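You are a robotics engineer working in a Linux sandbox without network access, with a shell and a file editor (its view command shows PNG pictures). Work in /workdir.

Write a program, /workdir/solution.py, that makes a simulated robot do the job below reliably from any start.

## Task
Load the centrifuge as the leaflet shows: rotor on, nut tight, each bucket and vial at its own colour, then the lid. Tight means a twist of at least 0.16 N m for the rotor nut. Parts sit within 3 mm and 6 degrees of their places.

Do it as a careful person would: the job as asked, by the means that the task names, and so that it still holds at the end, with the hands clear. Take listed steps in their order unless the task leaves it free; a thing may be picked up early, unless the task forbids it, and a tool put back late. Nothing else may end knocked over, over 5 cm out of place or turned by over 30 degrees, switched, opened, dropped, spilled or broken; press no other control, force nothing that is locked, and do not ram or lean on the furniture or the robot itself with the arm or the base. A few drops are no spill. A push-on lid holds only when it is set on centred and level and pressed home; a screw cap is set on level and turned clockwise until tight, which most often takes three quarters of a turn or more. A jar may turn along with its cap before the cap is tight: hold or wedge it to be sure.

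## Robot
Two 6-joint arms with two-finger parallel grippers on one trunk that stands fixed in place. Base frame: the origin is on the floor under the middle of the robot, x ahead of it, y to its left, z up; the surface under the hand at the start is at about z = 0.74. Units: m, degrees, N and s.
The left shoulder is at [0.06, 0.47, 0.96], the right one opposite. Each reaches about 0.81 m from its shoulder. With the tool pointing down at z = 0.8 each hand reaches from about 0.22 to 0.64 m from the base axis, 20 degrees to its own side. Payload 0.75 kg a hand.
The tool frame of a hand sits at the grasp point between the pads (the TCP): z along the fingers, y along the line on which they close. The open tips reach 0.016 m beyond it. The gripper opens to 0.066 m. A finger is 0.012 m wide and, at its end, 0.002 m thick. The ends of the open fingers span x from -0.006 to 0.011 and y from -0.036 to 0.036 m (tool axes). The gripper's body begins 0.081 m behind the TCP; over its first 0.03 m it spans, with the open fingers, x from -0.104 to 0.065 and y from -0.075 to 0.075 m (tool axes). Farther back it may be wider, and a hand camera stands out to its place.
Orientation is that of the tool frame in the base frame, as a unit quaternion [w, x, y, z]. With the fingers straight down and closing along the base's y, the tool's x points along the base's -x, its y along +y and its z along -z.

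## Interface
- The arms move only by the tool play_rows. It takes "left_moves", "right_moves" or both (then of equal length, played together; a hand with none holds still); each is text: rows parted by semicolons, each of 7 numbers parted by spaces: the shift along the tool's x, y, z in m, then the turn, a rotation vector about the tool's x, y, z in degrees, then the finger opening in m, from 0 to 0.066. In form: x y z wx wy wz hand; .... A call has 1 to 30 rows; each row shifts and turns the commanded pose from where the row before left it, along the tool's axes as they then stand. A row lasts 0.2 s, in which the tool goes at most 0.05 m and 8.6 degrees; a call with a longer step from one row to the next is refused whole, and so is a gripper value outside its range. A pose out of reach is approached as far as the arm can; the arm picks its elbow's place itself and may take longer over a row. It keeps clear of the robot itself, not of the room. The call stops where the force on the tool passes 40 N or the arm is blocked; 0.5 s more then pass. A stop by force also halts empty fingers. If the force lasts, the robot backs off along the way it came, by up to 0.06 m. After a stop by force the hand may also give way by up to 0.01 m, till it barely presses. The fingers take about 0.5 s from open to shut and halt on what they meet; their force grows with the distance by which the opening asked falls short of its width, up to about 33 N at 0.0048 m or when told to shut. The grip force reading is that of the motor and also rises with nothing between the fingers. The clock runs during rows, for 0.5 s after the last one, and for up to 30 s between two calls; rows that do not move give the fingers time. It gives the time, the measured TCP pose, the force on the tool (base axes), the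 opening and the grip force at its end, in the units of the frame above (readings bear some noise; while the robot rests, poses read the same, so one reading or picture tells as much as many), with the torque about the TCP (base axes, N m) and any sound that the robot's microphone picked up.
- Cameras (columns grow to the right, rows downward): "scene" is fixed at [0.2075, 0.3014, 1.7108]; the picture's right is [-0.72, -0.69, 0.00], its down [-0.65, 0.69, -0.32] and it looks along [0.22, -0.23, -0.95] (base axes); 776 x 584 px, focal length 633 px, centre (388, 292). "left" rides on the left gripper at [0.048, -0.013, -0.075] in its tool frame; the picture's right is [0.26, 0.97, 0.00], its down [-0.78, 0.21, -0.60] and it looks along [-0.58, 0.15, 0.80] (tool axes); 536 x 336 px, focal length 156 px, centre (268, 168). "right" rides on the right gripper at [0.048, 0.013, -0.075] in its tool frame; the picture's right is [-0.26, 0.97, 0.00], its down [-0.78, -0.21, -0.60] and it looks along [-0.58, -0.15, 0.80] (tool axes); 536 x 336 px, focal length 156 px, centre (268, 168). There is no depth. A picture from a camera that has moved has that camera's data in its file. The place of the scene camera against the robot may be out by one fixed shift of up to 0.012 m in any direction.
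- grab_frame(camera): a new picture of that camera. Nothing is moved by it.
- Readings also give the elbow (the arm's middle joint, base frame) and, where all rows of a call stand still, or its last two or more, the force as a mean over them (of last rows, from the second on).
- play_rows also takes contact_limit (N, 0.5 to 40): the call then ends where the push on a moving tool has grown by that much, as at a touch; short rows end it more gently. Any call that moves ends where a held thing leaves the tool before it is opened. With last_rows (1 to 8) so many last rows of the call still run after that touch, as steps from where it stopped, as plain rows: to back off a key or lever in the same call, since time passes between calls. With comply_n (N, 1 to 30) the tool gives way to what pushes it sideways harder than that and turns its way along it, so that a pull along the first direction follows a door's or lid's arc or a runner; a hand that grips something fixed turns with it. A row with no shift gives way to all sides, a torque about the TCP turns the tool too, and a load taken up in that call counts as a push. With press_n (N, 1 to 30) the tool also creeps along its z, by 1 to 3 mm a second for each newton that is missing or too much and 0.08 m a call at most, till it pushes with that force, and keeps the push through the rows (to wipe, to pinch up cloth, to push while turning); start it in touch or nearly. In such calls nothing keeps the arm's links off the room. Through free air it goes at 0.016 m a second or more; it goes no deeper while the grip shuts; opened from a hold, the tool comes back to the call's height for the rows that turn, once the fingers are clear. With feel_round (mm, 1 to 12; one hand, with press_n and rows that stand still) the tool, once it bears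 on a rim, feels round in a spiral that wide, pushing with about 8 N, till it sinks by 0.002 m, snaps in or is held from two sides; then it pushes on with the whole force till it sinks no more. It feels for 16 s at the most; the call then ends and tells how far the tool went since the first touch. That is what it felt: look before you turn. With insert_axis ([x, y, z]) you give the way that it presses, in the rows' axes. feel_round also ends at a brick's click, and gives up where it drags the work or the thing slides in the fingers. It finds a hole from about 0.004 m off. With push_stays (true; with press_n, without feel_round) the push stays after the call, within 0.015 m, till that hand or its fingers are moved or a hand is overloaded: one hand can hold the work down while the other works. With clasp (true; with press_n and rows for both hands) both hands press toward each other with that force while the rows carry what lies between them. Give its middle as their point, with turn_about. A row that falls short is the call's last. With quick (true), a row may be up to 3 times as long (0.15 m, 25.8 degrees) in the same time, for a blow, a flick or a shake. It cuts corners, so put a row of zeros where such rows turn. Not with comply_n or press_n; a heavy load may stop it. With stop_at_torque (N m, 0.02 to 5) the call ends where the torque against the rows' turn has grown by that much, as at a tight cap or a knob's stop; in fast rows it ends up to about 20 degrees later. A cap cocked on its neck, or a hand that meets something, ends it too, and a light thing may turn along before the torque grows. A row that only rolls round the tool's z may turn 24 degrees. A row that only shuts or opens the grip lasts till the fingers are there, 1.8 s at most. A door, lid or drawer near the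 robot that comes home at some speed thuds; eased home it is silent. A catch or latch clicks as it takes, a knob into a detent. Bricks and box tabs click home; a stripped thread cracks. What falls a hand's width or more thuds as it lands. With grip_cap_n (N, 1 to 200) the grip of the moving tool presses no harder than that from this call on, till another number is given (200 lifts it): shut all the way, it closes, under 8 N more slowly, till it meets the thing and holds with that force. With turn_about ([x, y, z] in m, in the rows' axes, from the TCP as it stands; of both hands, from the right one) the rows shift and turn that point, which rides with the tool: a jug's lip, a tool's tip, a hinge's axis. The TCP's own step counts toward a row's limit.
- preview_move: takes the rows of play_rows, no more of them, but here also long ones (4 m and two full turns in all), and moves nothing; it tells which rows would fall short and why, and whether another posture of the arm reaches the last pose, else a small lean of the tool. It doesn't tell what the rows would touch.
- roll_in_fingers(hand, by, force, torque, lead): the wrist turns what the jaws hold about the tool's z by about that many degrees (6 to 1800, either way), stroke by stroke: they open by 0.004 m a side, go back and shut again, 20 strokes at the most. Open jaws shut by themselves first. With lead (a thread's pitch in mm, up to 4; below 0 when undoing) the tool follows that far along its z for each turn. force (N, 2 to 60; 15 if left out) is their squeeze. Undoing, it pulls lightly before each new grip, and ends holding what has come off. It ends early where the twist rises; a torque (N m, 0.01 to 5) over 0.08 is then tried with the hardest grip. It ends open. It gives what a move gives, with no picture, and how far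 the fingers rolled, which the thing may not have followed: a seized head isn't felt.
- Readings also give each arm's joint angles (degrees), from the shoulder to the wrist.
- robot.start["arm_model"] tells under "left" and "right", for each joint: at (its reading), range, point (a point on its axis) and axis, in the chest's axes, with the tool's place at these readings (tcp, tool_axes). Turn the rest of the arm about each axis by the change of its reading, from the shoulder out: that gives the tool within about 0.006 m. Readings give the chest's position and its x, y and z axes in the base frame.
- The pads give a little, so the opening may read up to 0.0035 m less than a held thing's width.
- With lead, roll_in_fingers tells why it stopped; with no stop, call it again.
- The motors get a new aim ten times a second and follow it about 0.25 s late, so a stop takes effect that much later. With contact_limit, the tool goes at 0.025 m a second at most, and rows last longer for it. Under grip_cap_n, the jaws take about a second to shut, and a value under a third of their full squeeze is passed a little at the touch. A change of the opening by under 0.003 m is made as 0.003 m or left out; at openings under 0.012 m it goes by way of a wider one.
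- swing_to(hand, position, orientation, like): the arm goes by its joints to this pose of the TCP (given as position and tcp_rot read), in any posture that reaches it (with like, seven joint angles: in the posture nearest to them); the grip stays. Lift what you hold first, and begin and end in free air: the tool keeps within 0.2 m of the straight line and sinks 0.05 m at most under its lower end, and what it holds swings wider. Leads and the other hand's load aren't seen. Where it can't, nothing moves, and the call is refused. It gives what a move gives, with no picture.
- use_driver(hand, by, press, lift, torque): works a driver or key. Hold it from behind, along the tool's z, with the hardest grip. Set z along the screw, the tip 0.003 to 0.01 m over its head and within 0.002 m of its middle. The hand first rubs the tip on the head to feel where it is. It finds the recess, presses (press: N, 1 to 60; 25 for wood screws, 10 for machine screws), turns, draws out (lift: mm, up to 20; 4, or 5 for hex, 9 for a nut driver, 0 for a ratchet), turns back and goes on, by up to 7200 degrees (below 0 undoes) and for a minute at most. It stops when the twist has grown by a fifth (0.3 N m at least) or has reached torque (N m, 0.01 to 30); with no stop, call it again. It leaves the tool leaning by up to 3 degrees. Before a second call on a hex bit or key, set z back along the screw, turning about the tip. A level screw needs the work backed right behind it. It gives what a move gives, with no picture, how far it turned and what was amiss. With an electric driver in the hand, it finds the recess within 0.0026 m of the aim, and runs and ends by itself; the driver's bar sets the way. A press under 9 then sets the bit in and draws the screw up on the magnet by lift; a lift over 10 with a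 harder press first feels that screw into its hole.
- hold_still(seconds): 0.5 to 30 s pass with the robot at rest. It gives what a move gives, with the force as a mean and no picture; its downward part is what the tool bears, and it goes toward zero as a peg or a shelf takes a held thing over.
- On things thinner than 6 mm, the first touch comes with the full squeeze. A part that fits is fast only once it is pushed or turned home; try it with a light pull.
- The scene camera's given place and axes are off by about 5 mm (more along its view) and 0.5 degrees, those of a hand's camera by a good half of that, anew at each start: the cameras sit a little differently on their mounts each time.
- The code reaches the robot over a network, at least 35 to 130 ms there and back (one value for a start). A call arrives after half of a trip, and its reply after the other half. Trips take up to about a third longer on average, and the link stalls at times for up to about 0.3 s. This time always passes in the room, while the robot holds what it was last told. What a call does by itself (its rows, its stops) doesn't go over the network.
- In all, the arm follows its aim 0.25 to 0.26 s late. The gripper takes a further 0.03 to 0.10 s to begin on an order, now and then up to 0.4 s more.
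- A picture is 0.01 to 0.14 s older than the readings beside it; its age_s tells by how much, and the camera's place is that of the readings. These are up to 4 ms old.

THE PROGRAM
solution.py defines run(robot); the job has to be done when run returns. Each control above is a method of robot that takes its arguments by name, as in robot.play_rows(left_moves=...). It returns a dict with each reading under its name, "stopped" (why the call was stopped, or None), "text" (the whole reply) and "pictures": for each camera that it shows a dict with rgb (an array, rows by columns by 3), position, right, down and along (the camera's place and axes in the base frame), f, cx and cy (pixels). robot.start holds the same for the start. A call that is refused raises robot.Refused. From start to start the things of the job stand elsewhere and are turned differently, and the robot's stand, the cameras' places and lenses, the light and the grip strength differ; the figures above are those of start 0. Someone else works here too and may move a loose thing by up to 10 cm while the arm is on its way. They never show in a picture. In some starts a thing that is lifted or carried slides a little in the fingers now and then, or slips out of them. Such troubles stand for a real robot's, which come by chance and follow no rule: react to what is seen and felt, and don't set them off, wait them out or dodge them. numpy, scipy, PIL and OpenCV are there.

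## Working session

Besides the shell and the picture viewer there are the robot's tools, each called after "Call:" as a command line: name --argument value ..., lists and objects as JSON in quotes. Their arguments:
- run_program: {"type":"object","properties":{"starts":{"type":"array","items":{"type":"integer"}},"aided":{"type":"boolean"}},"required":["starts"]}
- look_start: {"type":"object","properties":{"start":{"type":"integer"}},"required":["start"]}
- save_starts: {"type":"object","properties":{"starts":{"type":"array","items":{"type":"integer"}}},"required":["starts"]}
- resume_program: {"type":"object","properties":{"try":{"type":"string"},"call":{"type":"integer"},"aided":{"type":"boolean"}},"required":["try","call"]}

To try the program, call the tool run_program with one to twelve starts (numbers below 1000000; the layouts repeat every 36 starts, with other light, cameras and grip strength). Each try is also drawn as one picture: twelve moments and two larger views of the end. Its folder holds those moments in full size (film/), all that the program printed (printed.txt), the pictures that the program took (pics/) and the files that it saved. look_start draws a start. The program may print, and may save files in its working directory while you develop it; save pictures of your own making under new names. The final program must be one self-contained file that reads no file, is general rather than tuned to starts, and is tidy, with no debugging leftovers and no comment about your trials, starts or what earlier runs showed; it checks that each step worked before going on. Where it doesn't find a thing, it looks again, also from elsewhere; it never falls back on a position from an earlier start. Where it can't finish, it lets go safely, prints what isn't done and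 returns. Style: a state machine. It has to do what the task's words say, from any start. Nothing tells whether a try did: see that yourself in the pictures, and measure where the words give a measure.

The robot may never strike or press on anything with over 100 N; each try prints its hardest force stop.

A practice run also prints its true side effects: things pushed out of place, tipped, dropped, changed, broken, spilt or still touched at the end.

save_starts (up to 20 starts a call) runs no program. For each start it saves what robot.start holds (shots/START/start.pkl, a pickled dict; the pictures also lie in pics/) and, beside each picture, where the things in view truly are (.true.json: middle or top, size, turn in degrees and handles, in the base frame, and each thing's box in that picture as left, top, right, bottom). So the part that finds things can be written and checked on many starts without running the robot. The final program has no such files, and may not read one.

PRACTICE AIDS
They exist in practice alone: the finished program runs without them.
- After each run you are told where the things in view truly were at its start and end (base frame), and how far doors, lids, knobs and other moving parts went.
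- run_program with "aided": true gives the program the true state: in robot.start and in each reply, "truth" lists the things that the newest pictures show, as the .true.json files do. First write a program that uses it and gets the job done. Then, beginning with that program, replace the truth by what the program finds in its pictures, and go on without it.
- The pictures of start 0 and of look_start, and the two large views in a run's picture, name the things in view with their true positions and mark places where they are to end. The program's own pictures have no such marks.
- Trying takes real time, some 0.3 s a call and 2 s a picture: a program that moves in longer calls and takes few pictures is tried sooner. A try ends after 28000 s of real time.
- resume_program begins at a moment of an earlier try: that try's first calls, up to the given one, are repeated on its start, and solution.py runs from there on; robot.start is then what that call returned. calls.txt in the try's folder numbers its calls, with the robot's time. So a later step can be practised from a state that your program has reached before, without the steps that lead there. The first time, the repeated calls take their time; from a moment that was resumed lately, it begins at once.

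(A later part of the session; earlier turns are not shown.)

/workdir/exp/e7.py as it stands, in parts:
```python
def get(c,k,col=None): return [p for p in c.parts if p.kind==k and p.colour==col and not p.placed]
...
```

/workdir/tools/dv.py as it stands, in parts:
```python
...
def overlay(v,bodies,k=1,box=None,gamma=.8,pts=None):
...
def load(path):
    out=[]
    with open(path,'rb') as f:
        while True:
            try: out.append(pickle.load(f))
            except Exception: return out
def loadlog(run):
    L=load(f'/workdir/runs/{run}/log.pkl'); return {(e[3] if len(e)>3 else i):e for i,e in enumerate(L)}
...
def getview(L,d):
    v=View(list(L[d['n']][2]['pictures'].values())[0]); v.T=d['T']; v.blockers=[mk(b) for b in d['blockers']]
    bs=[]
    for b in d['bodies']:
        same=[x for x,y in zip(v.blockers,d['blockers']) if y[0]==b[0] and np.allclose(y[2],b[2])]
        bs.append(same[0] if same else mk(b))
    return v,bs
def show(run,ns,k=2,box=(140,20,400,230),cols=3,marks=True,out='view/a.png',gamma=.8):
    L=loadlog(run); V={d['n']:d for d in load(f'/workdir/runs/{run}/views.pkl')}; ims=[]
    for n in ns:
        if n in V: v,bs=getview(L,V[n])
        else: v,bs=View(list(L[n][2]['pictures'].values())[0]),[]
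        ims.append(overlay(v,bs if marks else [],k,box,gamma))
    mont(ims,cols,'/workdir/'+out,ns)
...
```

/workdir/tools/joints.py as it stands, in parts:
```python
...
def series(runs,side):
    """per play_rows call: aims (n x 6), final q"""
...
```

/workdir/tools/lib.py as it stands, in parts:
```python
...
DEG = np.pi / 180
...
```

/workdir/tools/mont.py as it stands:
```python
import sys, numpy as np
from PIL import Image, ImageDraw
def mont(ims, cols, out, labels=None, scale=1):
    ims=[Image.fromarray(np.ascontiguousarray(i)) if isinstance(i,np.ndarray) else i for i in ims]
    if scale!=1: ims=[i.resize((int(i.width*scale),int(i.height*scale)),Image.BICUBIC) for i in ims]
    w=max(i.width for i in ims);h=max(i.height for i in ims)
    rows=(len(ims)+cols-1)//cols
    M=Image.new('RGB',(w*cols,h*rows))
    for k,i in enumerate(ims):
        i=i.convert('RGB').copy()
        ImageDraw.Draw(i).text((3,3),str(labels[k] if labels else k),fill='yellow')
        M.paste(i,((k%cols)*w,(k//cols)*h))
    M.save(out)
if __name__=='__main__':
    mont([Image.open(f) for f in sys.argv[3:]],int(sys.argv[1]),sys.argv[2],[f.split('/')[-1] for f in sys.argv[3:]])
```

```bash
cd /workdir && head -48 runs/015_start3/printed.txt | cut -c1-200; python -c "
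import sys; sys.path.insert(0,'tools')
from dv import *
L=loadlog('015_start3')
for n,e in L.items():
    t=[l for l in e[2].get('text','').split('\n') if not l.startswith(('left_','right_','chest','time','taken','left joints'))]
    if t and t!=['']: print(n,t)
"
```

```text
left mount True [-2.03  0.22 -3.12  1.49 -0.34 -2.13]
right mount True [ 1.81 -1.01  0.11 -1.96  0.01  3.15]
  7  look 91/108 d[10.9 13.3  6.8][ 2.6  1.2 -6.3] sd[2.2 2.6 1. ]
  9  look 147/154 d[ 1.1 -2.4 -4.5][ 0.9  1.1 -0.2] sd[0.5 0.6 0.3]
 11  look 97/97 d[ 1.1 -0.4 -0.5][ 0.4 -0.  -0.3] sd[0.8 0.4 0.4]
 13  look 86/87 d[-1.5  1.3  1.6][-0.2  0.3 -0.1] sd[1.5 1.5 0.8]
 15  look 56/63 d[-1.5 -1.  -0.5][-0.   0.1 -0.1] sd[1.2 1.5 1.2]
 17  look 86/91 d[-0.9 -1.6  1. ][-0.1 -0.3 -0. ] sd[0.9 1.2 1.1]
 19  look 78/85 d[ 0.5 -0.6 -3.6][0.4 0.4 0. ] sd[0.7 1.3 0.2]
 21  look 58/59 d[ 0.2 -0.2 -0.2][ 0.1 -0.  -0. ] sd[0.7 1.  0.3]
none
CHECKPOINT 21
## blue vial left lean 0.0 cost 0.2
 23  look 110/119 d[-0.   0.7 -0.9][-0.2  0.2 -0.1] sd[1.  1.1 0.5] part 32/34 [-1.3 -0.2 -0. ] -0.0
 24 above     err [-3.9  3.5  8.3] [0.4 0.  0.3] tr [-0.5 -6.8 -2.8  0.3  9.6 -0.7] [0.7 1.2 1. ] F [ 1.3 -0.7  3.7] op 0.032
 25  look 79/83 d[-0.1  0.3  0.3][-0.1  0.   0. ] sd[1.  0.9 0.5] part 27/41 [-0.1  0.1 -0. ] 0.0
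 26 down      err [-5.9  4.4  1.9] [ 0.2  0.2 -0.1] tr [-0.5 -7.4 -2.1  0.3  9.7 -0.7] [0.7 1.3 1. ] F [ 0.6 -1.2  3.3] op 0.032
 27  look 71/73 d[ 0.6 -0.  -0.2][ 0.1 -0.1  0. ] sd[0.8 0.8 0.5] part 29/47 [0.5 0.  0. ] -0.0
 28 down2     err [-1.1  1.3 -0.3] [ 0.1 -0.2  0.3] tr [-0.5 -7.5 -1.9  0.4  9.5 -0.9] [0.7 1.4 1.2] F [-5.6  3.4  1.3] op 0.032
 29 shut      err [-0.7  1.1 -0.4] [ 0.1 -0.2  0.3] tr [-0.5 -7.5 -1.9  0.4  9.5 -0.9] [0.7 1.4 1.2] F [-4.5  2.3  1.4] op 0.0166
 30  look 68/72 d[-0.7  0.1  0.2][-0.   0.1 -0. ] sd[0.7 0.7 0.4] part 24/35 [ 0.  -0.1 -0. ] 0.0
    hold err [-1.84 -0.22 -0.24  1.94  0.86  4.35]
 31 lift      err [ 6.3 -4.8  1.2] [-0.5 -0.5 -0.1] tr [-0.5 -7.2 -2.4  0.4  9.5 -0.8] [0.7 1.6 1. ] F [-0.1 -0.4 -6.5] op 0.0166
 32  look 86/92 d[ 0.3 -0.2 -0.3][-0.1 -0.1  0. ] sd[0.8 0.9 0.5] held 19/32 [-0.9 -0.1  0.2][ 0.1 -0.7 -0. ]
 34  look 174/178 d[-0.7 -1.  -0.2][ 0.2 -0.2  0.1] sd[0.7 0.6 0.4] held 18/30 [0.1 0.2 0.1][ 0.  -0.1  0. ]
 36  look 73/77 d[ 0.2  0.6 -0.2][-0.1  0.1 -0.1] sd[1.  1.1 0.6] held 18/28 [-0.4  0.   0.1][ 0.  -0.3  0. ]
 39 up        err [ 0.7 -0.5  2.4] [-0.2 -0.3 -0.1] tr [-0.4 -6.7 -3.   0.3  9.4 -0.7] [0.7 1.3 0.9] F [-0.6 -0.1 -6.3] op 0.0266
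 40  look 81/84 d[ 0.4 -0.1  0.1][-0.1  0.2  0. ] sd[1.  1.1 0.6] part 34/37 [-2.5  2.3 -2. ] 0.0
    ends at [ -2.45   2.35  -2.   -11.92 -15.88   0.  ]
CHECKPOINT 40
## lid left lean 14.999999999999998 cost 0.0
 42  look 45/45 d[ 0.5 -0.3 -0.3][ 0.1 -0.1 -0. ] sd[1.5 1.3 1.4] part 22/56 [-2.  -2.5  0. ] 0.0
 43 above     err [-2.   0.4 -5.3] [-0.2 -0.1 -0.1] tr [-0.4 -4.8 -1.8 -0.1  7.2 -0.2] [0.7 1.1 0.7] F [ 1.1 -0.3  3.7] op 0.0346
 44  look 41/41 d[ 0.   0.1 -0.2][ 0. -0. -0.] sd[1.4 1.1 1.2] part 21/58 [ 0.2 -0.   0. ] 0.0
 45 down      err [-1.3 -0.6 -0.3] [-0.3  0.1 -0.2] tr [-0.4 -4.8 -1.7 -0.4  7.1  0. ] [0.7 1.1 0.8] F [-4.6  0.5  2.9] op 0.0346
 46  look 31/38 d[-0.  -0.1  0. ][ 0.  0. -0.] sd[1.1 0.9 0.9] part 26/63 [0.1 0.1 0. ] 0.0
 47 down2     err [-1.1 -1.  -0.3] [-0.3  0.  -0.3] tr [-0.4 -4.9 -1.6 -0.6  7.   0.2] [0.7 1.1 0.8] F [-3.8  1.2  2.8] op 0.0346
 48 shut      err [ 0.3  1.5 -0.3] [ 0.  -0.2  0.4] tr [-0.4 -4.9 -1.6 -0.6  7.   0.2] [0.7 1.1 0.8] F [0.  0.  2.4] op 0.025
 49  look 28/33 d[ 0.   0.2 -0.3][-0.  0. -0.] sd[1.1 0.9 0.9] part 16/55 [ 0. -1.  0.] -0.0
    hold err [-0.58 -2.71 -0.42  2.76  3.63  5.85]
 50 lift      err [ 4.3 -0.7 -3. ] [0.3 0.1 0.4] tr [-0.4 -4.4 -2.  -0.4  7.2  0.1] [0.7 1.4 0.8] F [ 1.5  0.7 -8. ] op 0.025
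 51  look 36/37 d[ 0.1 -0.2 -0. ][-0. -0. -0.] sd[1.3 1.  1.1] held 16/55 [ 0.1  0.  -0.1][-0.   0.1  0. ]
CHECKPOINT 51
 52 hover     err [ 10.4  -9.3 -33.5] [1.9 1.2 0.5] tr [-0.5  0.5 -5.3  0.   7.9 -0.3] [0.7 1.3 1. ] F [ 17.3 -14.4   0.1] op 0.025
 53  look 254/351 d[-0.1  0.4 -1.8][ 0.3 -0.1  0.3] sd[0.4 0.3 0.2] held 16/55 [ 0.1 -0.  -0.1][-0.   0.1  0. ]
 54 h0.018    err [ 7.2 -3.4 19.8] [-1.2 -1.6  0.6] tr [-0.4  0.4 -7.3  0.3  8.7 -0.6] [0.7 1.2 1.1] F [ 15.5 -13.2   0.6] op 0.025
 55  look 339/370 d[ 0.  -0.3  0.1][0.1 0.  0. ] sd[0.5 0.3 0.2] held 16/55 [ 0.1  0.1 -0.1][-0.   0.1  0. ]
 56 h0.011    err [ 0.2  2.  -1.8] [-0.1 -0.1  0.2] tr [-0.3  0.2 -6.7  0.3  8.3 -0.6] [0.8 1.3 1.1] F [ 6.4 -5.2  0.4] op 0.025
16 ["left hand out of reach, approached as far as the arm can: row 17 (row 17: the arm would meet the robot's body; short by 0.024 m and 1.0 degrees)"]
```

```bash
cd /workdir && python -c "
import sys; sys.path.insert(0,'tools')
from dv import *
from joints import series
L=loadlog('015_start3')
print(L[16][2]['text']); print([k for k in L[16][2]]); print(L[16][2]['stopped'])
S=series(['015_start3'],'left')
for s in S[4:9]:
    print(s['n'],s['q']/DEG,s['aims'][-1]/DEG,(s['cmd'][:3,3]+[.06,.47,.96]).round(3),(s['rd'][:3,3]+[.06,.47,.96]).round(3), s['cmd'][:3,2])
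show('015_start3',[7,9,11,17,19,21],k=1,box=(0,0,536,336),cols=3)
"
```

```text
time: 29.3
left_position: [0.2267, 0.1862, 0.8264]
left_tcp_rot: [0.214, -0.415, 0.881, 0.077]
left_ft_force: [-0.9, 5.5, 2.3]
left_ft_torque: [0.18, 0.09, 0.08]
left_opening: 0.0659
left_finger_force: 0.1
left_joint angles: [73.3, 19.3, 0.0, 117.2, -26.9, 59.5, 140.8]
left_elbow: [0.1051, 0.3208, 1.223]
left hand out of reach, approached as far as the arm can: row 17 (row 17: the arm would meet the robot's body; short by 0.024 m and 1.0 degrees)
right_position: [0.2989, -0.46, 1.0455]
right_tcp_rot: [-0.008, 0.0, 1.0, 0.0]
right_ft_force: [2.3, 0.6, -0.1]
right_ft_torque: [0.0, 0.05, 0.03]
right_opening: 0.0659
right_finger_force: 0.1
right_joint angles: [2.4, -22.0, 0.0, 114.9, 0.0, 88.0, 2.3]
right_elbow: [0.0031, -0.4719, 1.26]
left joints allow a turn about the tool's z of: [70.0, 0.0]
chest position: [-0.0001, -0.0002, 0.9603]
chest axes: [[1.0, 0.0, 0.0], [0.0, 1.0, 0.0], [0.0, 0.0, 1.0]]
['stopped', 'text', 'time', 'left_position', 'left_tcp_rot', 'left_ft_force', 'left_ft_torque', 'left_opening', 'left_finger_force', 'left_joint angles', 'left_elbow', 'left hand out of reach, approached as far as the arm can', 'right_position', 'right_tcp_rot', 'right_ft_force', 'right_ft_torque', 'right_opening', 'right_finger_force', 'right_joint angles', 'right_elbow', "left joints allow a turn about the tool's z of", 'chest position', 'chest axes', 'truth', 'pictures']
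None
14 [-53.45   8.22 134.32  -2.28  33.64 -52.7 ] [-53.51   8.57 134.55  -3.17  33.42 -51.98] [0.23 0.23 0.81] [0.23 0.23 0.81] [ 0.01 -0.07 -1.  ]
16 [ -73.26   19.29  117.32   26.9    59.58 -140.8 ] [ -73.22   26.19  118.39   28.7    52.31 -144.63] [0.23 0.19 0.78] [0.23 0.19 0.83] [ 0.3   0.31 -0.9 ]
18 [-21.61  39.99  72.95  -1.7   79.74  -2.2 ] [-21.21  44.18  75.98  -1.43  73.14  -2.04] [0.49 0.3  0.79] [0.5  0.29 0.84] [-0.22  0.06 -0.97]
20 [-20.75  28.89  94.94  -3.08  52.43   0.5 ] [-20.1   34.36  96.97  -3.03  45.62   0.78] [0.48 0.31 0.78] [0.49 0.3  0.83] [ 0.04 -0.05 -1.  ]
22 [-30.82   0.83 125.92  -2.96  49.04   0.1 ] [-30.48   6.23 130.21  -3.22  39.07   0.85] [0.33 0.3  0.83] [0.33 0.3  0.88] [ 0.05 -0.07 -1.  ]
```

View /workdir/view/a.png

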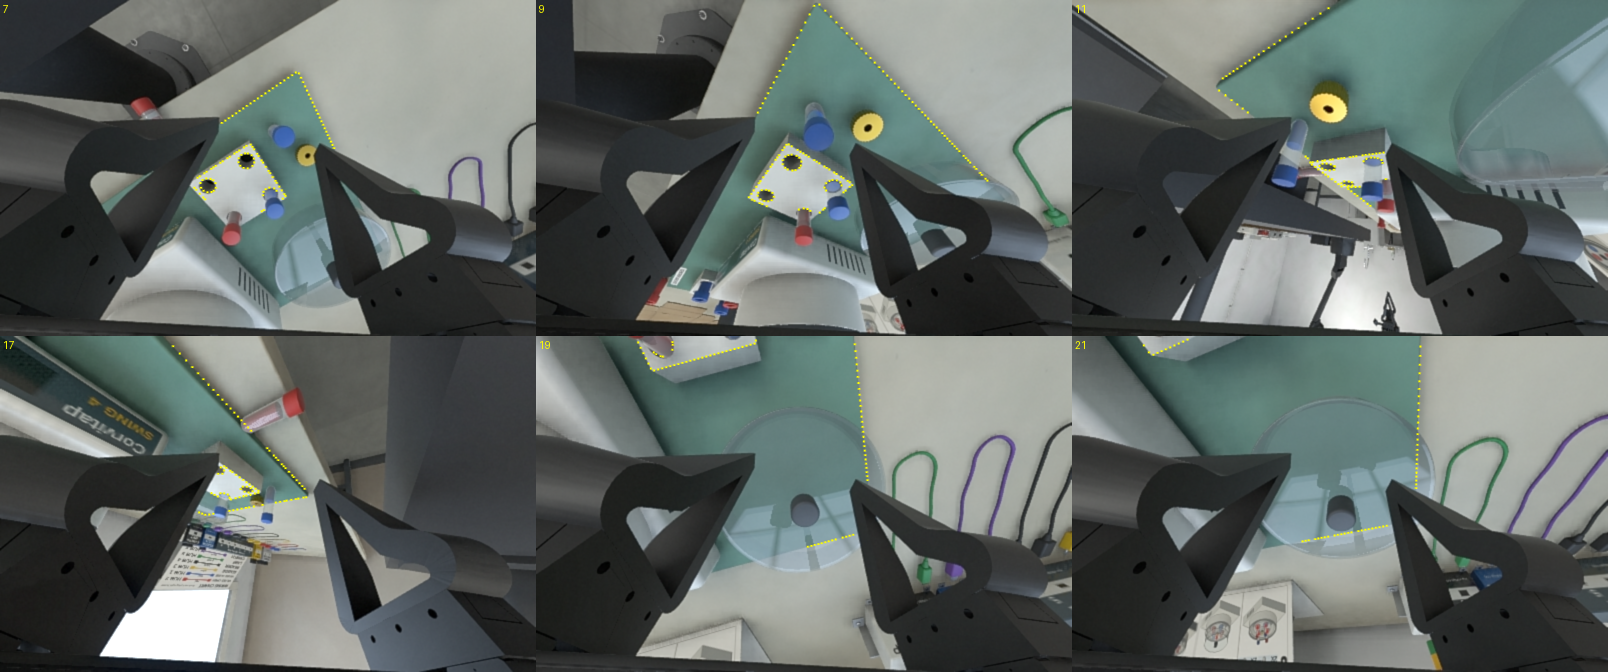

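```bash
cd /workdir && python -c "
import sys; sys.path.insert(0,'tools')
from dv import *
ims=[]
for run,ns in(('015_start3',[23,25,32,34,11]),('015_start24',None)):
    L=loadlog(run); V={d['n']:d for d in load(f'runs/{run}/views.pkl')}
    if ns is None: ns=[n for n in V if any(b[0]=='Vial' for b in V[n]['bodies'])]; print(ns); ns=[ns[0],ns[1],ns[-4],ns[-3],11]
    for n in ns:
        v,bs=getview(L,V[n]); ims.append(overlay(v,[],4,(215,85,305,195) if n!=11 else (180,90,270,200)))
mont(ims,5,'view/a.png')
show('015_start24',[41,50,52,57,61,64],k=2,box=(110,0,430,260),cols=3,marks=False,out='view/b.png')
"
```

```text
[23, 25, 27, 29, 31, 33, 35, 39]
```

View /workdir/view/a.png

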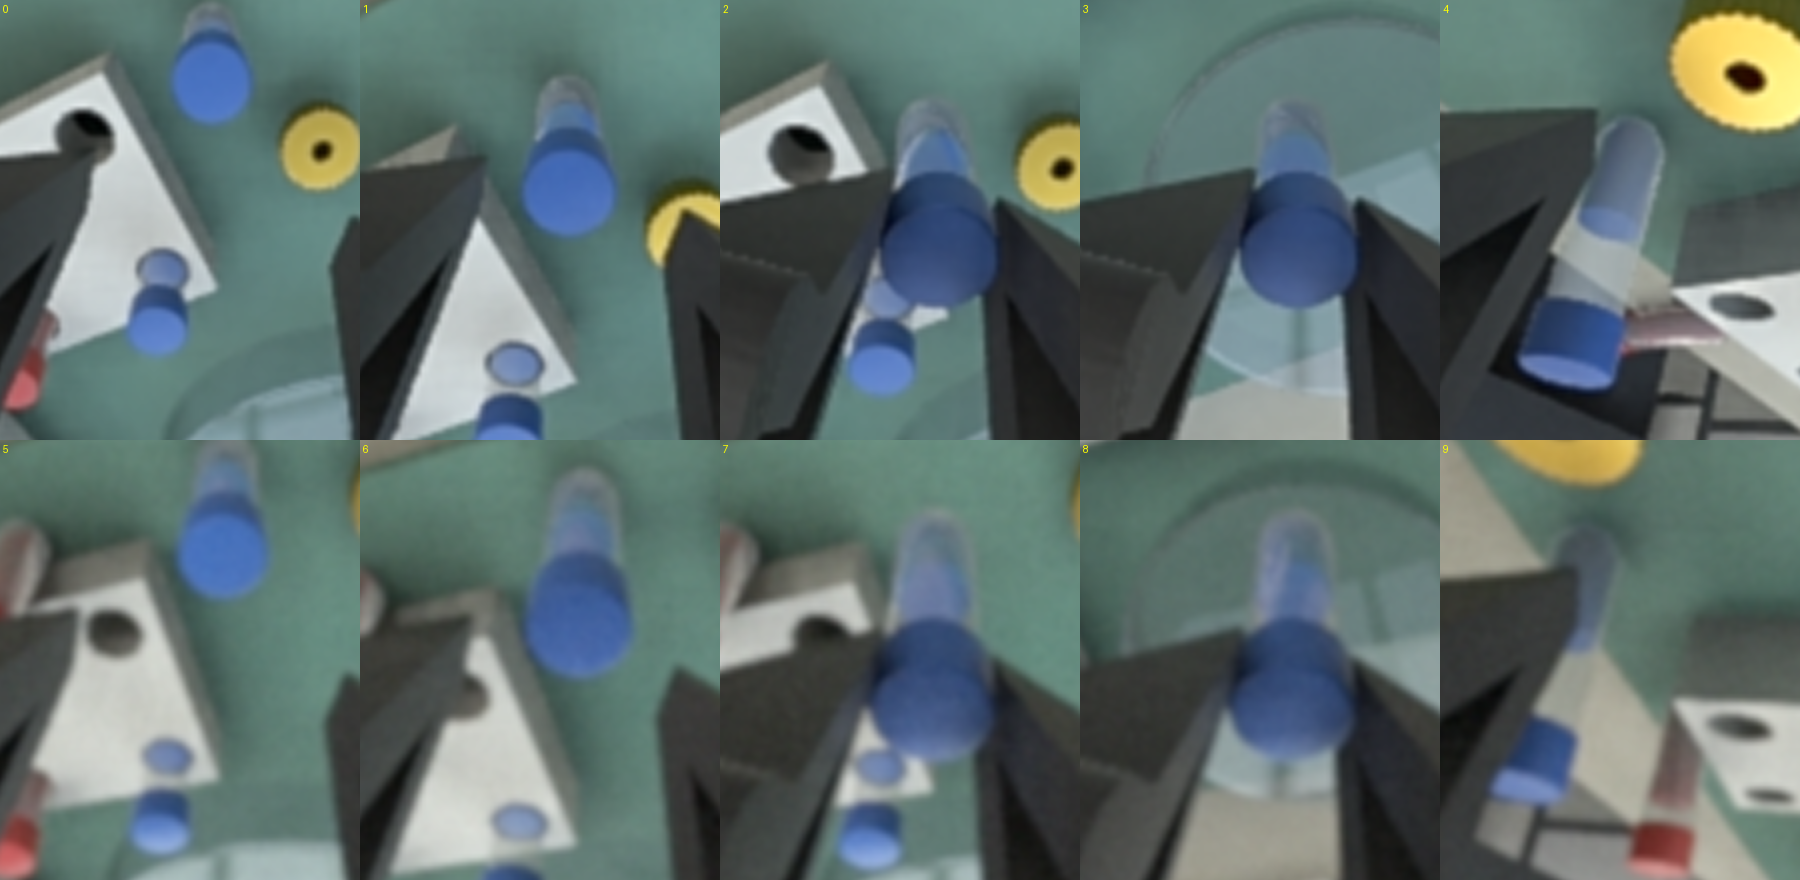

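View /workdir/view/b.png

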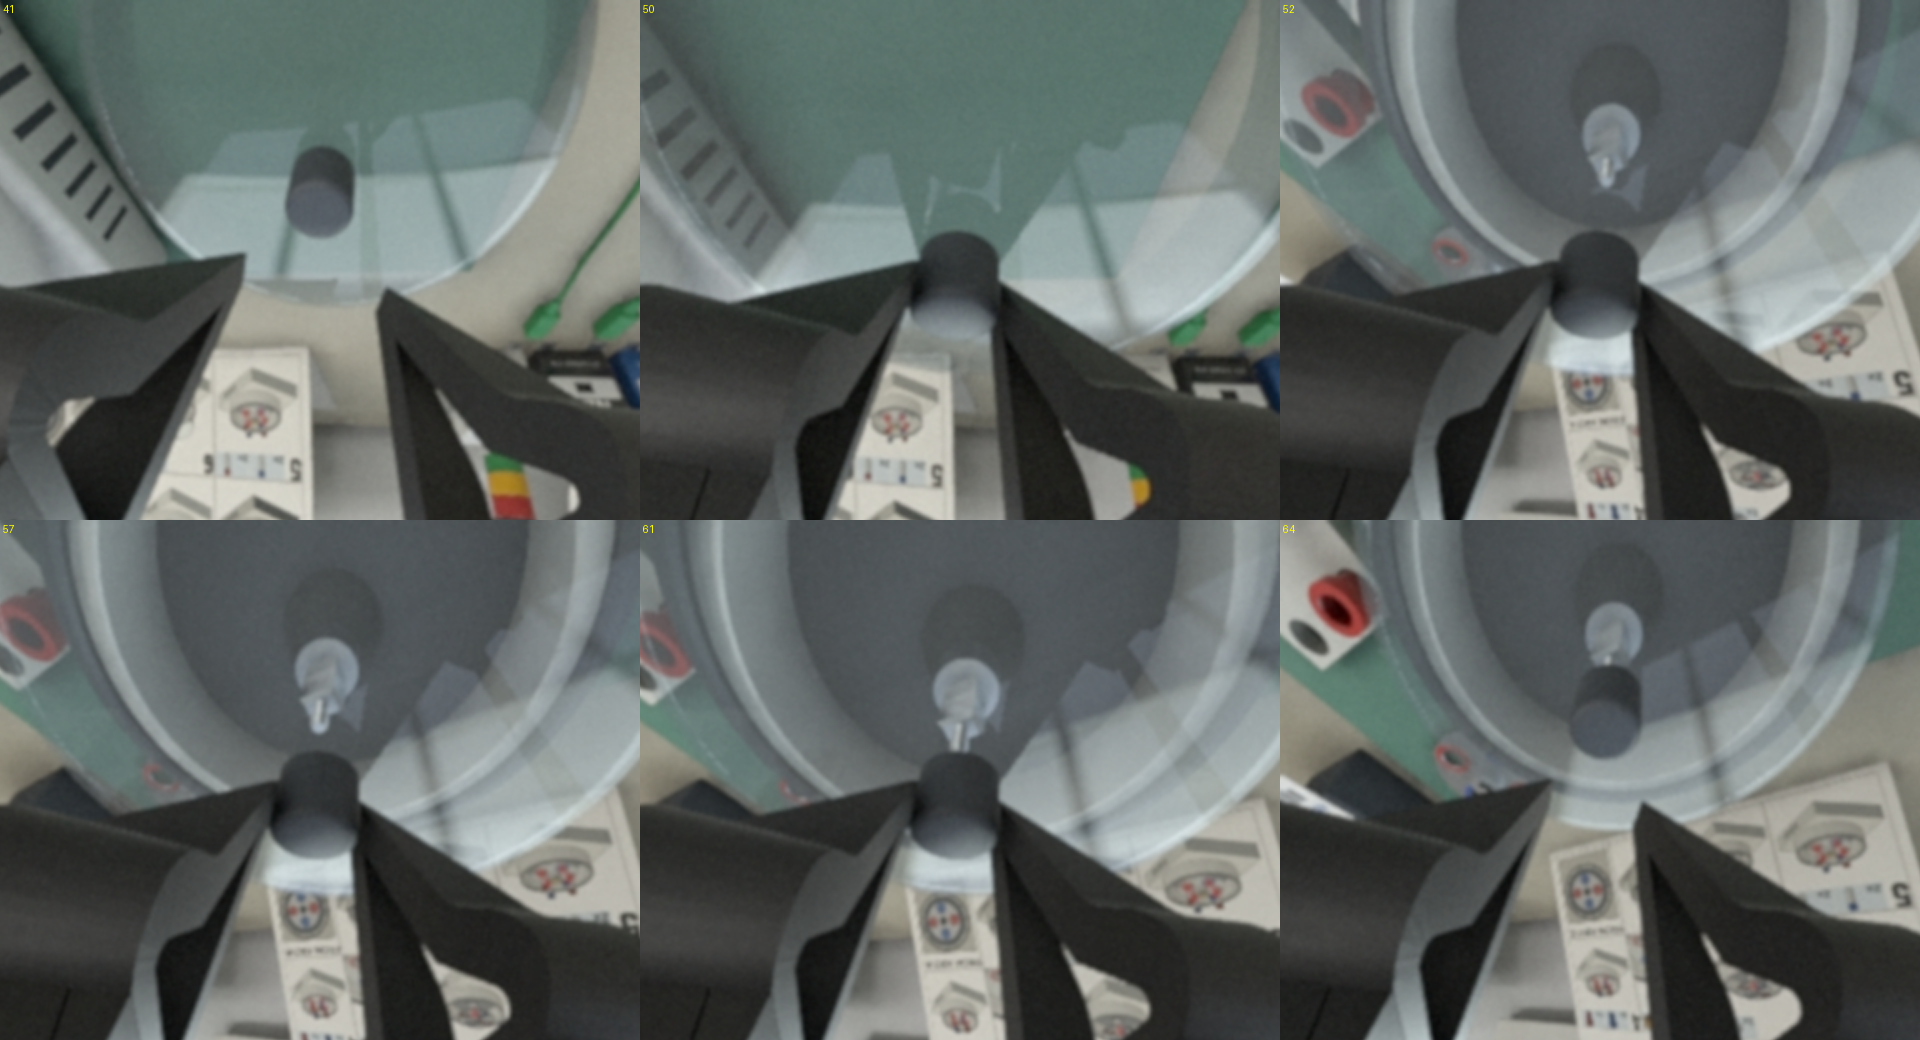

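```bash
cd /workdir && ls . src exp tools runs && wc -l src/*.py exp/*.py tools/*.py && cat src/00*.py 2>/dev/null; cat src/10_geometry.py src/20_vision.py
```

```text
.:
ba1.pkl
ba2.pkl
build.py
exp
pics
runs
shots
solution.py
src
start0
tools
view

exp:
e1.py
e2.py
e3.py
e4.py
e5.py
e6.py
e7.py
harness.py

runs:
003_start0
004_start0
004_start10
005_start10
006_start11
007_start31
008_start31
009_start31
010_start10
010_start7
011_start7
012_start7
013_start7
014_start7
015_start24
015_start3

src:
10_geometry.py
20_vision.py
30_kit.py
40_parts.py
50_arm.py
60_plan.py
70_cell.py

tools:
ba0.py
ba1.py
ba2.py
ba_finger.py
dims.py
dv.py
exp_head.py
geo.py
jfit.py
joints.py
kin.py
lib.py
mont.py
   164 src/10_geometry.py
   229 src/20_vision.py
    66 src/30_kit.py
   101 src/40_parts.py
   277 src/50_arm.py
    60 src/60_plan.py
    79 src/70_cell.py
    33 exp/e1.py
    21 exp/e2.py
    16 exp/e3.py
    33 exp/e4.py
    22 exp/e5.py
    15 exp/e6.py
    21 exp/e7.py
    56 exp/harness.py
    16 tools/ba0.py
   108 tools/ba1.py
    36 tools/ba2.py
    50 tools/ba_finger.py
    43 tools/dims.py
    64 tools/dv.py
    23 tools/exp_head.py
    43 tools/geo.py
    15 tools/jfit.py
    25 tools/joints.py
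    35 tools/kin.py
   976 tools/lib.py
    15 tools/mont.py
  2642 total
"""Load the centrifuge as its leaflet shows: rotor, nut, buckets, vials, lid.

Everything is reckoned in the frame of the kit board (x away from the robot, y to
the left, z up from its top face), in metres and radians. Each picture is placed in
that frame by fitting the kit's known edges, which also calibrates the soft arms.
"""
import itertools
from collections import namedtuple

import cv2
import numpy as np
from scipy.spatial import ConvexHull

DEG = np.pi / 180
EX, EY, EZ = np.eye(3)


# ---------------------------------------------------------------- geometry

def norm(v):
    return np.linalg.norm(v, axis=-1)


def unit(v):
    return v / np.maximum(norm(v), 1e-12)[..., None]


def wrap(angle, period=2 * np.pi):
    return (angle + period / 2) % period - period / 2


def rot(vector):
    return cv2.Rodrigues(np.asarray(vector, float))[0]


def rotvec(R):
    """Rotation vector of a matrix, exact for tiny angles too."""
    v = np.array([R[2, 1] - R[1, 2], R[0, 2] - R[2, 0], R[1, 0] - R[0, 1]]) / 2
    angle = np.arctan2(norm(v), (np.trace(R) - 1) / 2)
    return unit(v) * angle if angle < 3 else cv2.Rodrigues(np.array(R))[0].ravel()


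def ry(a):
    c, s = np.cos(a), np.sin(a)
    return np.array([[c, 0, s], [0, 1, 0], [-s, 0, c]])


def rz(a):
    c, s = np.cos(a), np.sin(a)
    return np.array([[c, -s, 0], [s, c, 0], [0, 0, 1]])


def between(a, b):
    """The smallest rotation that takes direction a to direction b."""
    axis = np.cross(a, b)
    return rot(unit(axis) * np.arctan2(norm(axis), a @ b))


def pose(p=(0, 0, 0), R=np.eye(3)):
    T = np.eye(4)
    T[:3, :3], T[:3, 3] = R, p
    return T


def inverse(T):
    return pose(-T[:3, :3].T @ T[:3, 3], T[:3, :3].T)


def outer(T, X):
    """Points of frame T, given in the frame that holds T."""
    return np.asarray(X) @ T[:3, :3].T + T[:3, 3]


def inner(T, X):
    """Points of the frame that holds T, given in frame T."""
    return (X - T[:3, 3]) @ T[:3, :3]


def nudged(T, step):
    """T shifted by step[:3] and turned about its own origin by step[3:]."""
    return pose(T[:3, 3] + step[:3], rot(step[3:]) @ T[:3, :3])


def shifted(T, shift):
    return pose(T[:3, 3] + shift, T[:3, :3])


def turned(T, point, R):
    """T turned by R about a point."""
    return pose(point + R @ (T[:3, 3] - point), R @ T[:3, :3])


def gap(A, B):
    """The step that nudges A to B."""
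    return np.r_[B[:3, 3] - A[:3, 3], rotvec(B[:3, :3] @ A[:3, :3].T)]


def tilt(T):
    return np.arccos(np.clip(T[2, 2], -1, 1))


def heading(T):
    return np.arctan2(T[1, 0], T[0, 0])


def variances(*spreads):
    return np.diag(np.hstack(spreads) ** 2.0)


def slab_span(start, step, low, high):
    """Where the lines start + t * step enter and leave the range from low to high."""
    step = np.where(abs(step) < 1e-12, 1e-12, step)
    a, b = (low - start) / step, (high - start) / step
    return np.minimum(a, b), np.maximum(a, b)


def corner_distance(excess):
    return norm(np.maximum(excess, 0)) + np.minimum(excess.max(-1), 0)


class Box:
    def __init__(self, xs, ys, zs):
        self.low, self.high = np.transpose([xs, ys, zs])

    def distance(self, X):
        return corner_distance(np.maximum(self.low - X, X - self.high))

    def hides(self, eye, X, reach):
        enter, leave = slab_span(eye, X - eye, self.low, self.high)
        return np.maximum(enter.max(1), 0) < np.minimum(leave.min(1), reach)


class Tube:
    """A cylinder along z, with or without a bore."""

    def __init__(self, radius, bottom, top, bore=0.0, at=(0.0, 0.0)):
        self.radius, self.bottom, self.top, self.bore, self.at = radius, bottom, top, bore, np.array(at)

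    def distance(self, X):
        r, z = norm(X[..., :2] - self.at), X[..., 2]
        radial = np.maximum(r - self.radius, self.bore - r) if self.bore else r - self.radius
        return corner_distance(np.stack([radial, np.maximum(self.bottom - z, z - self.top)], -1))

    def hides(self, eye, X, reach):
        start, step = eye[:2] - self.at, X[:, :2] - eye[:2]
        a, b = (step ** 2).sum(1) + 1e-14, step @ start
        root = np.sqrt(np.maximum(b * b - a * (start @ start - (self.radius - 2e-4) ** 2), 0))
        enter, leave = slab_span(eye[2], X[:, 2] - eye[2], self.bottom + 2e-4, self.top - 2e-4)
        enter = np.maximum(np.maximum(enter, (-b - root) / a), 0)
        leave = np.minimum(np.minimum(leave, (-b + root) / a), reach)
        widest = np.maximum(norm(start + enter[:, None] * step), norm(start + leave[:, None] * step))
        return (enter < leave) & (widest > self.bore + 2e-4)


class Hull:
    """The convex hull of some points, grown by a margin."""

    def __init__(self, points, margin):
        planes = np.unique(ConvexHull(points).equations.round(6), axis=0)
        self.normals, self.levels = planes[:, :3], margin - planes[:, 3]

    def hides(self, eye, X, reach):
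        enter, leave = slab_span(self.normals @ eye, (X - eye) @ self.normals.T, -9.0, self.levels)
        return np.maximum(enter.max(1), 0) < np.minimum(leave.min(1), reach)


# ---------------------------------------------------------------- pictures and edges

LIGHT, DARK, GREEN, RED, BLUE, GOLD = range(6)
CHANNELS = np.float32([[1 / 3, 1 / 3, 1 / 3], [-1 / 3, -1 / 3, -1 / 3], [-1.3, 1, -.2],
                       [1, -.7, -.3], [-.8, -.2, 1], [.7, .3, -1]])

# One row for each sample of an edge: its place, the step to the next sample along the
# edge, a direction to the side where its channel is higher, and that channel.
PLACE, ALONG, INSIDE, CHANNEL = slice(0, 3), slice(3, 6), slice(6, 9), 9


def edge_rows(X, along, inside, channel):
    return np.hstack([*np.broadcast_arrays(X, along, inside), np.full((len(X), 1), channel)])


def line(a, b, inside, channel, spacing=0.003):
    a, b = np.array(a, float), np.array(b, float)
    n = max(int(norm(b - a) / spacing), 2)
    return edge_rows(a + (np.arange(n)[:, None] + .5) / n * (b - a), (b - a) / n, inside, channel)


def circle(radius, z, channel, at=(0, 0), within=True):
    """A level circle whose channel is higher within it, or else round it."""
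    n = int(np.clip(radius * 2 * np.pi / 0.0015, 16, 150))
    a = (np.arange(n) + .5) * 2 * np.pi / n
    out = np.c_[np.cos(a), np.sin(a), 0 * a]
    return edge_rows(radius * out + [*at, z], np.cross(EZ, out) * radius * 2 * np.pi / n,
                     -out if within else out, channel)


def rectangle(xs, ys, z, channel, spacing=0.003):
    corners = np.array([(xs[i], ys[j], z) for i, j in ((0, 0), (1, 0), (1, 1), (0, 1))])
    return np.vstack([line(a, b, np.cross(EZ, unit(b - a)), channel, spacing)
                      for a, b in zip(corners, np.roll(corners, -1, 0))])


def outline(tube, eye, channel):
    """The silhouette of a cylinder as seen from eye."""
    rows = []
    for z, face_seen in ((tube.bottom, eye[2] < tube.bottom), (tube.top, eye[2] > tube.top)):
        ring = circle(tube.radius, z, channel)
        side_seen = ((eye - ring[:, PLACE]) * ring[:, INSIDE]).sum(1) < 0
        rows.append(ring[side_seen != face_seen])
    if norm(eye[:2]) > tube.radius:
        for side in (-1, 1):
            a = np.arctan2(eye[1], eye[0]) + side * np.arccos(tube.radius / norm(eye[:2]))
            x, y = tube.radius * np.cos(a), tube.radius * np.sin(a)
            rows.append(line((x, y, tube.bottom), (x, y, tube.top), EZ, channel, 0.0015))
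    rows = np.vstack(rows)
    rows[:, INSIDE] = unit([0, 0, (tube.bottom + tube.top) / 2] - rows[:, PLACE])
    return rows


def placed(T, rows):
    R = T[:3, :3].T
    return np.c_[outer(T, rows[:, PLACE]), rows[:, ALONG] @ R, rows[:, INSIDE] @ R, rows[:, CHANNEL]]


def hidden(solids, eye, X, reach=1.0):
    out = np.zeros(len(X), bool)
    for solid in solids:
        out |= solid.hides(eye, X, reach)
    return out


class Body:
    """Something with a pose, solids that block the view, and edges to look for."""
    solids = ()

    def __init__(self, T):
        self.T = T

    def hides(self, eye, X):
        return hidden(self.solids, inner(self.T, eye), inner(self.T, X))

    def distance(self, X):
        X = inner(self.T, X)
        return np.min([solid.distance(X) for solid in self.solids], 0)


class View:
    """A picture, with the pose T of its camera and the bodies that may block its view."""

    def __init__(self, picture):
        rgb = np.float32(picture["rgb"])
        u, _, v = np.linalg.svd(np.c_[picture["right"], picture["down"], picture["along"]])
        self.given = pose(picture["position"], u @ v)
        self.T, self.blockers = self.given, []
        self.f, self.centre = picture["f"], np.array([picture["cx"], picture["cy"]]) - .5
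        self.size = np.array(rgb.shape[1::-1])
        self.rgb = cv2.GaussianBlur(rgb, (0, 0), .6) * np.float32(np.clip(160 / np.percentile(rgb, 90), .7, 1.8))

    @property
    def eye(self):
        return self.T[:3, 3]

    def project(self, X):
        Y = inner(self.T, X)
        return self.f * Y[..., :2] / np.maximum(Y[..., 2:], 1e-3) + self.centre

    def on_level(self, pixels, z):
        """Where the rays through pixels meet the level z."""
        flat = (pixels - self.centre) / self.f
        rays = np.concatenate([flat, np.ones_like(flat[..., :1])], -1) @ self.T[:3, :3].T
        return self.eye + rays * (z - self.eye[2]) / np.minimum(rays[..., 2:], -1e-3)

    def sees(self, X, but=None):
        u = self.project(X)
        ok = (inner(self.T, X)[:, 2] > 0.02) & (u > 3).all(1) & (u < self.size - 4).all(1)
        for body in self.blockers:
            if body is not but and ok.any():
                ok[ok] = ~body.hides(self.eye, X[ok])
        return ok

    def edges_of(self, body):
        """The body's edge samples that this view should show, some pixels apart."""
        rows = placed(body.T, body.edges(inner(body.T, self.eye)))
        rows = rows[self.sees(rows[:, PLACE], body)]
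        length = norm(self.project(rows[:, PLACE] + rows[:, ALONG]) - self.project(rows[:, PLACE]))
        return rows[np.diff(np.cumsum(np.minimum(length / body.sample_pixels, 1)) // 1, prepend=0) > 0]

    def normals(self, rows):
        """Pixels of edge samples, their normals there, and the pixels gained per metre of shift."""
        X = rows[:, PLACE]
        u = self.project(X)
        tangent = unit(self.project(X + .01 * rows[:, ALONG]) - u)
        n = tangent[:, ::-1] * [1, -1]
        n *= np.where(((self.project(X + 1e-4 * rows[:, INSIDE]) - u) * n).sum(1) < 0, -1, 1)[:, None]
        gain = np.c_[n * self.f, -(n * (u - self.centre)).sum(1)] / inner(self.T, X)[:, 2:]
        return u, n, gain @ self.T[:3, :3].T

    def rises(self, rows, u, n, reach):
        """Offsets along the normals, and how steeply each sample's channel rises there."""
        offsets = np.arange(-np.ceil(reach) - 1, np.ceil(reach) + 1.1, .5)
        colours = 0
        for aside in (-1, 0, 1):
            at = (u + aside * n[:, ::-1] * [1, -1])[:, None] + offsets[:, None] * n[:, None]
            colours = colours + cv2.remap(self.rgb, np.float32(at), None, cv2.INTER_CUBIC, None, cv2.BORDER_REPLICATE) / 3
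        slopes, channel = colours[:, 2:] - colours[:, :-2], rows[:, CHANNEL].astype(int)
        rises = np.einsum("ijk,ik->ij", slopes, CHANNELS[channel])
        # Colour is blurred more than brightness, so brightness sharpens a colour's edge.
        return offsets[1:-1], rises + (channel > DARK)[:, None] * np.clip(rises / 5, 0, 1) * abs(slopes.mean(2))


Fit = namedtuple("Fit", "step cov hits samples")


def lever(gain, arm):
    return np.c_[gain, np.cross(arm, gain)]


def best_guess(J, offsets, rises, cov, faint):
    """The step, about as large as cov allows, that brings most samples onto rising edges."""
    peaks = np.float32(np.clip(rises / (3 * faint[:, None]), 0, 1) * (rises >= np.maximum(
        np.roll(rises, 1, 1), np.roll(rises, -1, 1))))
    root = np.linalg.cholesky(cov + 1e-14 * np.eye(len(cov)))
    A = J @ root
    random = np.random.default_rng(0)
    scatter, index = np.eye(len(cov)), np.arange(len(J))
    seeds = np.zeros((1, len(cov)))
    for turn in range(7):
        blur = max(np.sqrt(np.median((A @ scatter * A).sum(1))) / (5 if turn == 0 else 3), .7)
        reach = np.arange(-int(6 * blur), int(6 * blur) + 1)
        near = np.max([np.roll(peaks, k, 1) * np.exp(-k * k / (8 * blur ** 2)) for k in reach[::max(int(blur), 1)]], 0)
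        near[:, [0, -1]] = 0
        count = 2500 if turn == 0 else 600
        tries = np.vstack([seeds, seeds[random.integers(len(seeds), size=count)]
                           + random.normal(size=(count, len(cov))) @ np.linalg.cholesky(scatter).T])
        bins = np.clip(np.rint((tries @ A.T - offsets[0]) * 2).astype(int), 0, len(offsets) - 1)
        score = near[index, bins].sum(1) - (tries ** 2).sum(1) * (.2 + len(J) / 400)
        seeds = tries[np.argsort(-score)[:12]]
        scatter = np.linalg.inv(np.eye(len(cov)) + A.T @ A / len(J) / blur ** 2 * 1.5) * .6
    return root @ seeds[0]


def align(view, fixed=(), camera_cov=None, loose=None, loose_cov=None):
    """Move the camera and one loose body, as their covariances allow, till the edges match.

    The result's step and cov hold six numbers for the camera, then six for the body;
    hits and samples count the edge samples of the fixed bodies, then of the loose one.
    """
    prior = np.eye(12) * 1e-14
    if camera_cov is not None:
        prior[:6, :6] += camera_cov
    if loose:
        prior[6:, 6:] += loose_cov
    bodies = [*fixed, *([loose] if loose else [])]
    first = [view.T, loose.T if loose else None]
    weight, step, cov = np.linalg.inv(prior), np.zeros(12), prior
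    hits = samples = (0, 0)
    for stage in ("search", "search", 3.0, 2.0, 1.5, 1.5):
        groups = [view.edges_of(body) for body in bodies]
        rows = np.vstack(groups)
        if len(rows) < 5:
            break
        sizes = [len(group) for group in groups]
        mine = np.repeat([body is loose for body in bodies], sizes)
        faint = np.repeat([body.faint for body in bodies], sizes)
        u, n, gain = view.normals(rows)
        J = np.c_[-lever(gain, rows[:, PLACE] - view.eye), np.zeros((len(rows), 6))]
        if loose:
            J[mine, 6:] = lever(gain, rows[:, PLACE] - loose.T[:3, 3])[mine]
        if stage == "search":
            spread = np.sqrt(np.percentile((J @ cov * J).sum(1), 75))
            if spread > 1.0:
                some = slice(None, None, len(rows) // 350 + 1)
                offsets, rises = view.rises(rows[some], u[some], n[some], min(3 * spread + 2, 60))
                step = step + best_guess(J[some], offsets, rises, cov, faint[some])
            cov = np.linalg.inv(weight + J.T @ J / len(J) / max(spread / 2, 1) ** 2)
        else:
            offsets, rises = view.rises(rows, u, n, stage)
            k = np.argmax((rises * np.exp(-.5 * (offsets / stage) ** 2))[:, 1:-1], 1) + 1
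            before, peak, after = (rises[np.arange(len(k)), k + d] for d in (-1, 0, 1))
            error = offsets[k] + np.clip(.25 * (before - after) / np.minimum(before - 2 * peak + after, -1e-6), -.5, .5)
            trust = np.clip(peak / faint - .7, 0, 1) * (peak > .9 * np.maximum(before, after))
            change = np.zeros(12)
            for _ in range(6):
                w = trust / (1 + ((error - J @ change) / (stage / 3)) ** 2) ** 2 / .8 ** 2
                cov = np.linalg.inv(weight + J.T @ (J * w[:, None]))
                change = cov @ (J.T @ (w * error) - weight @ step)
            step = step + change
            good = (trust > .3) & (abs(error - J @ change) < .8)
            hits, samples = ((good & ~mine).sum(), (good & mine).sum()), ((~mine).sum(), mine.sum())
        view.T = nudged(first[0], step[:6])
        if loose:
            loose.T = nudged(first[1], step[6:])
    return Fit(step, cov, hits, samples)
```

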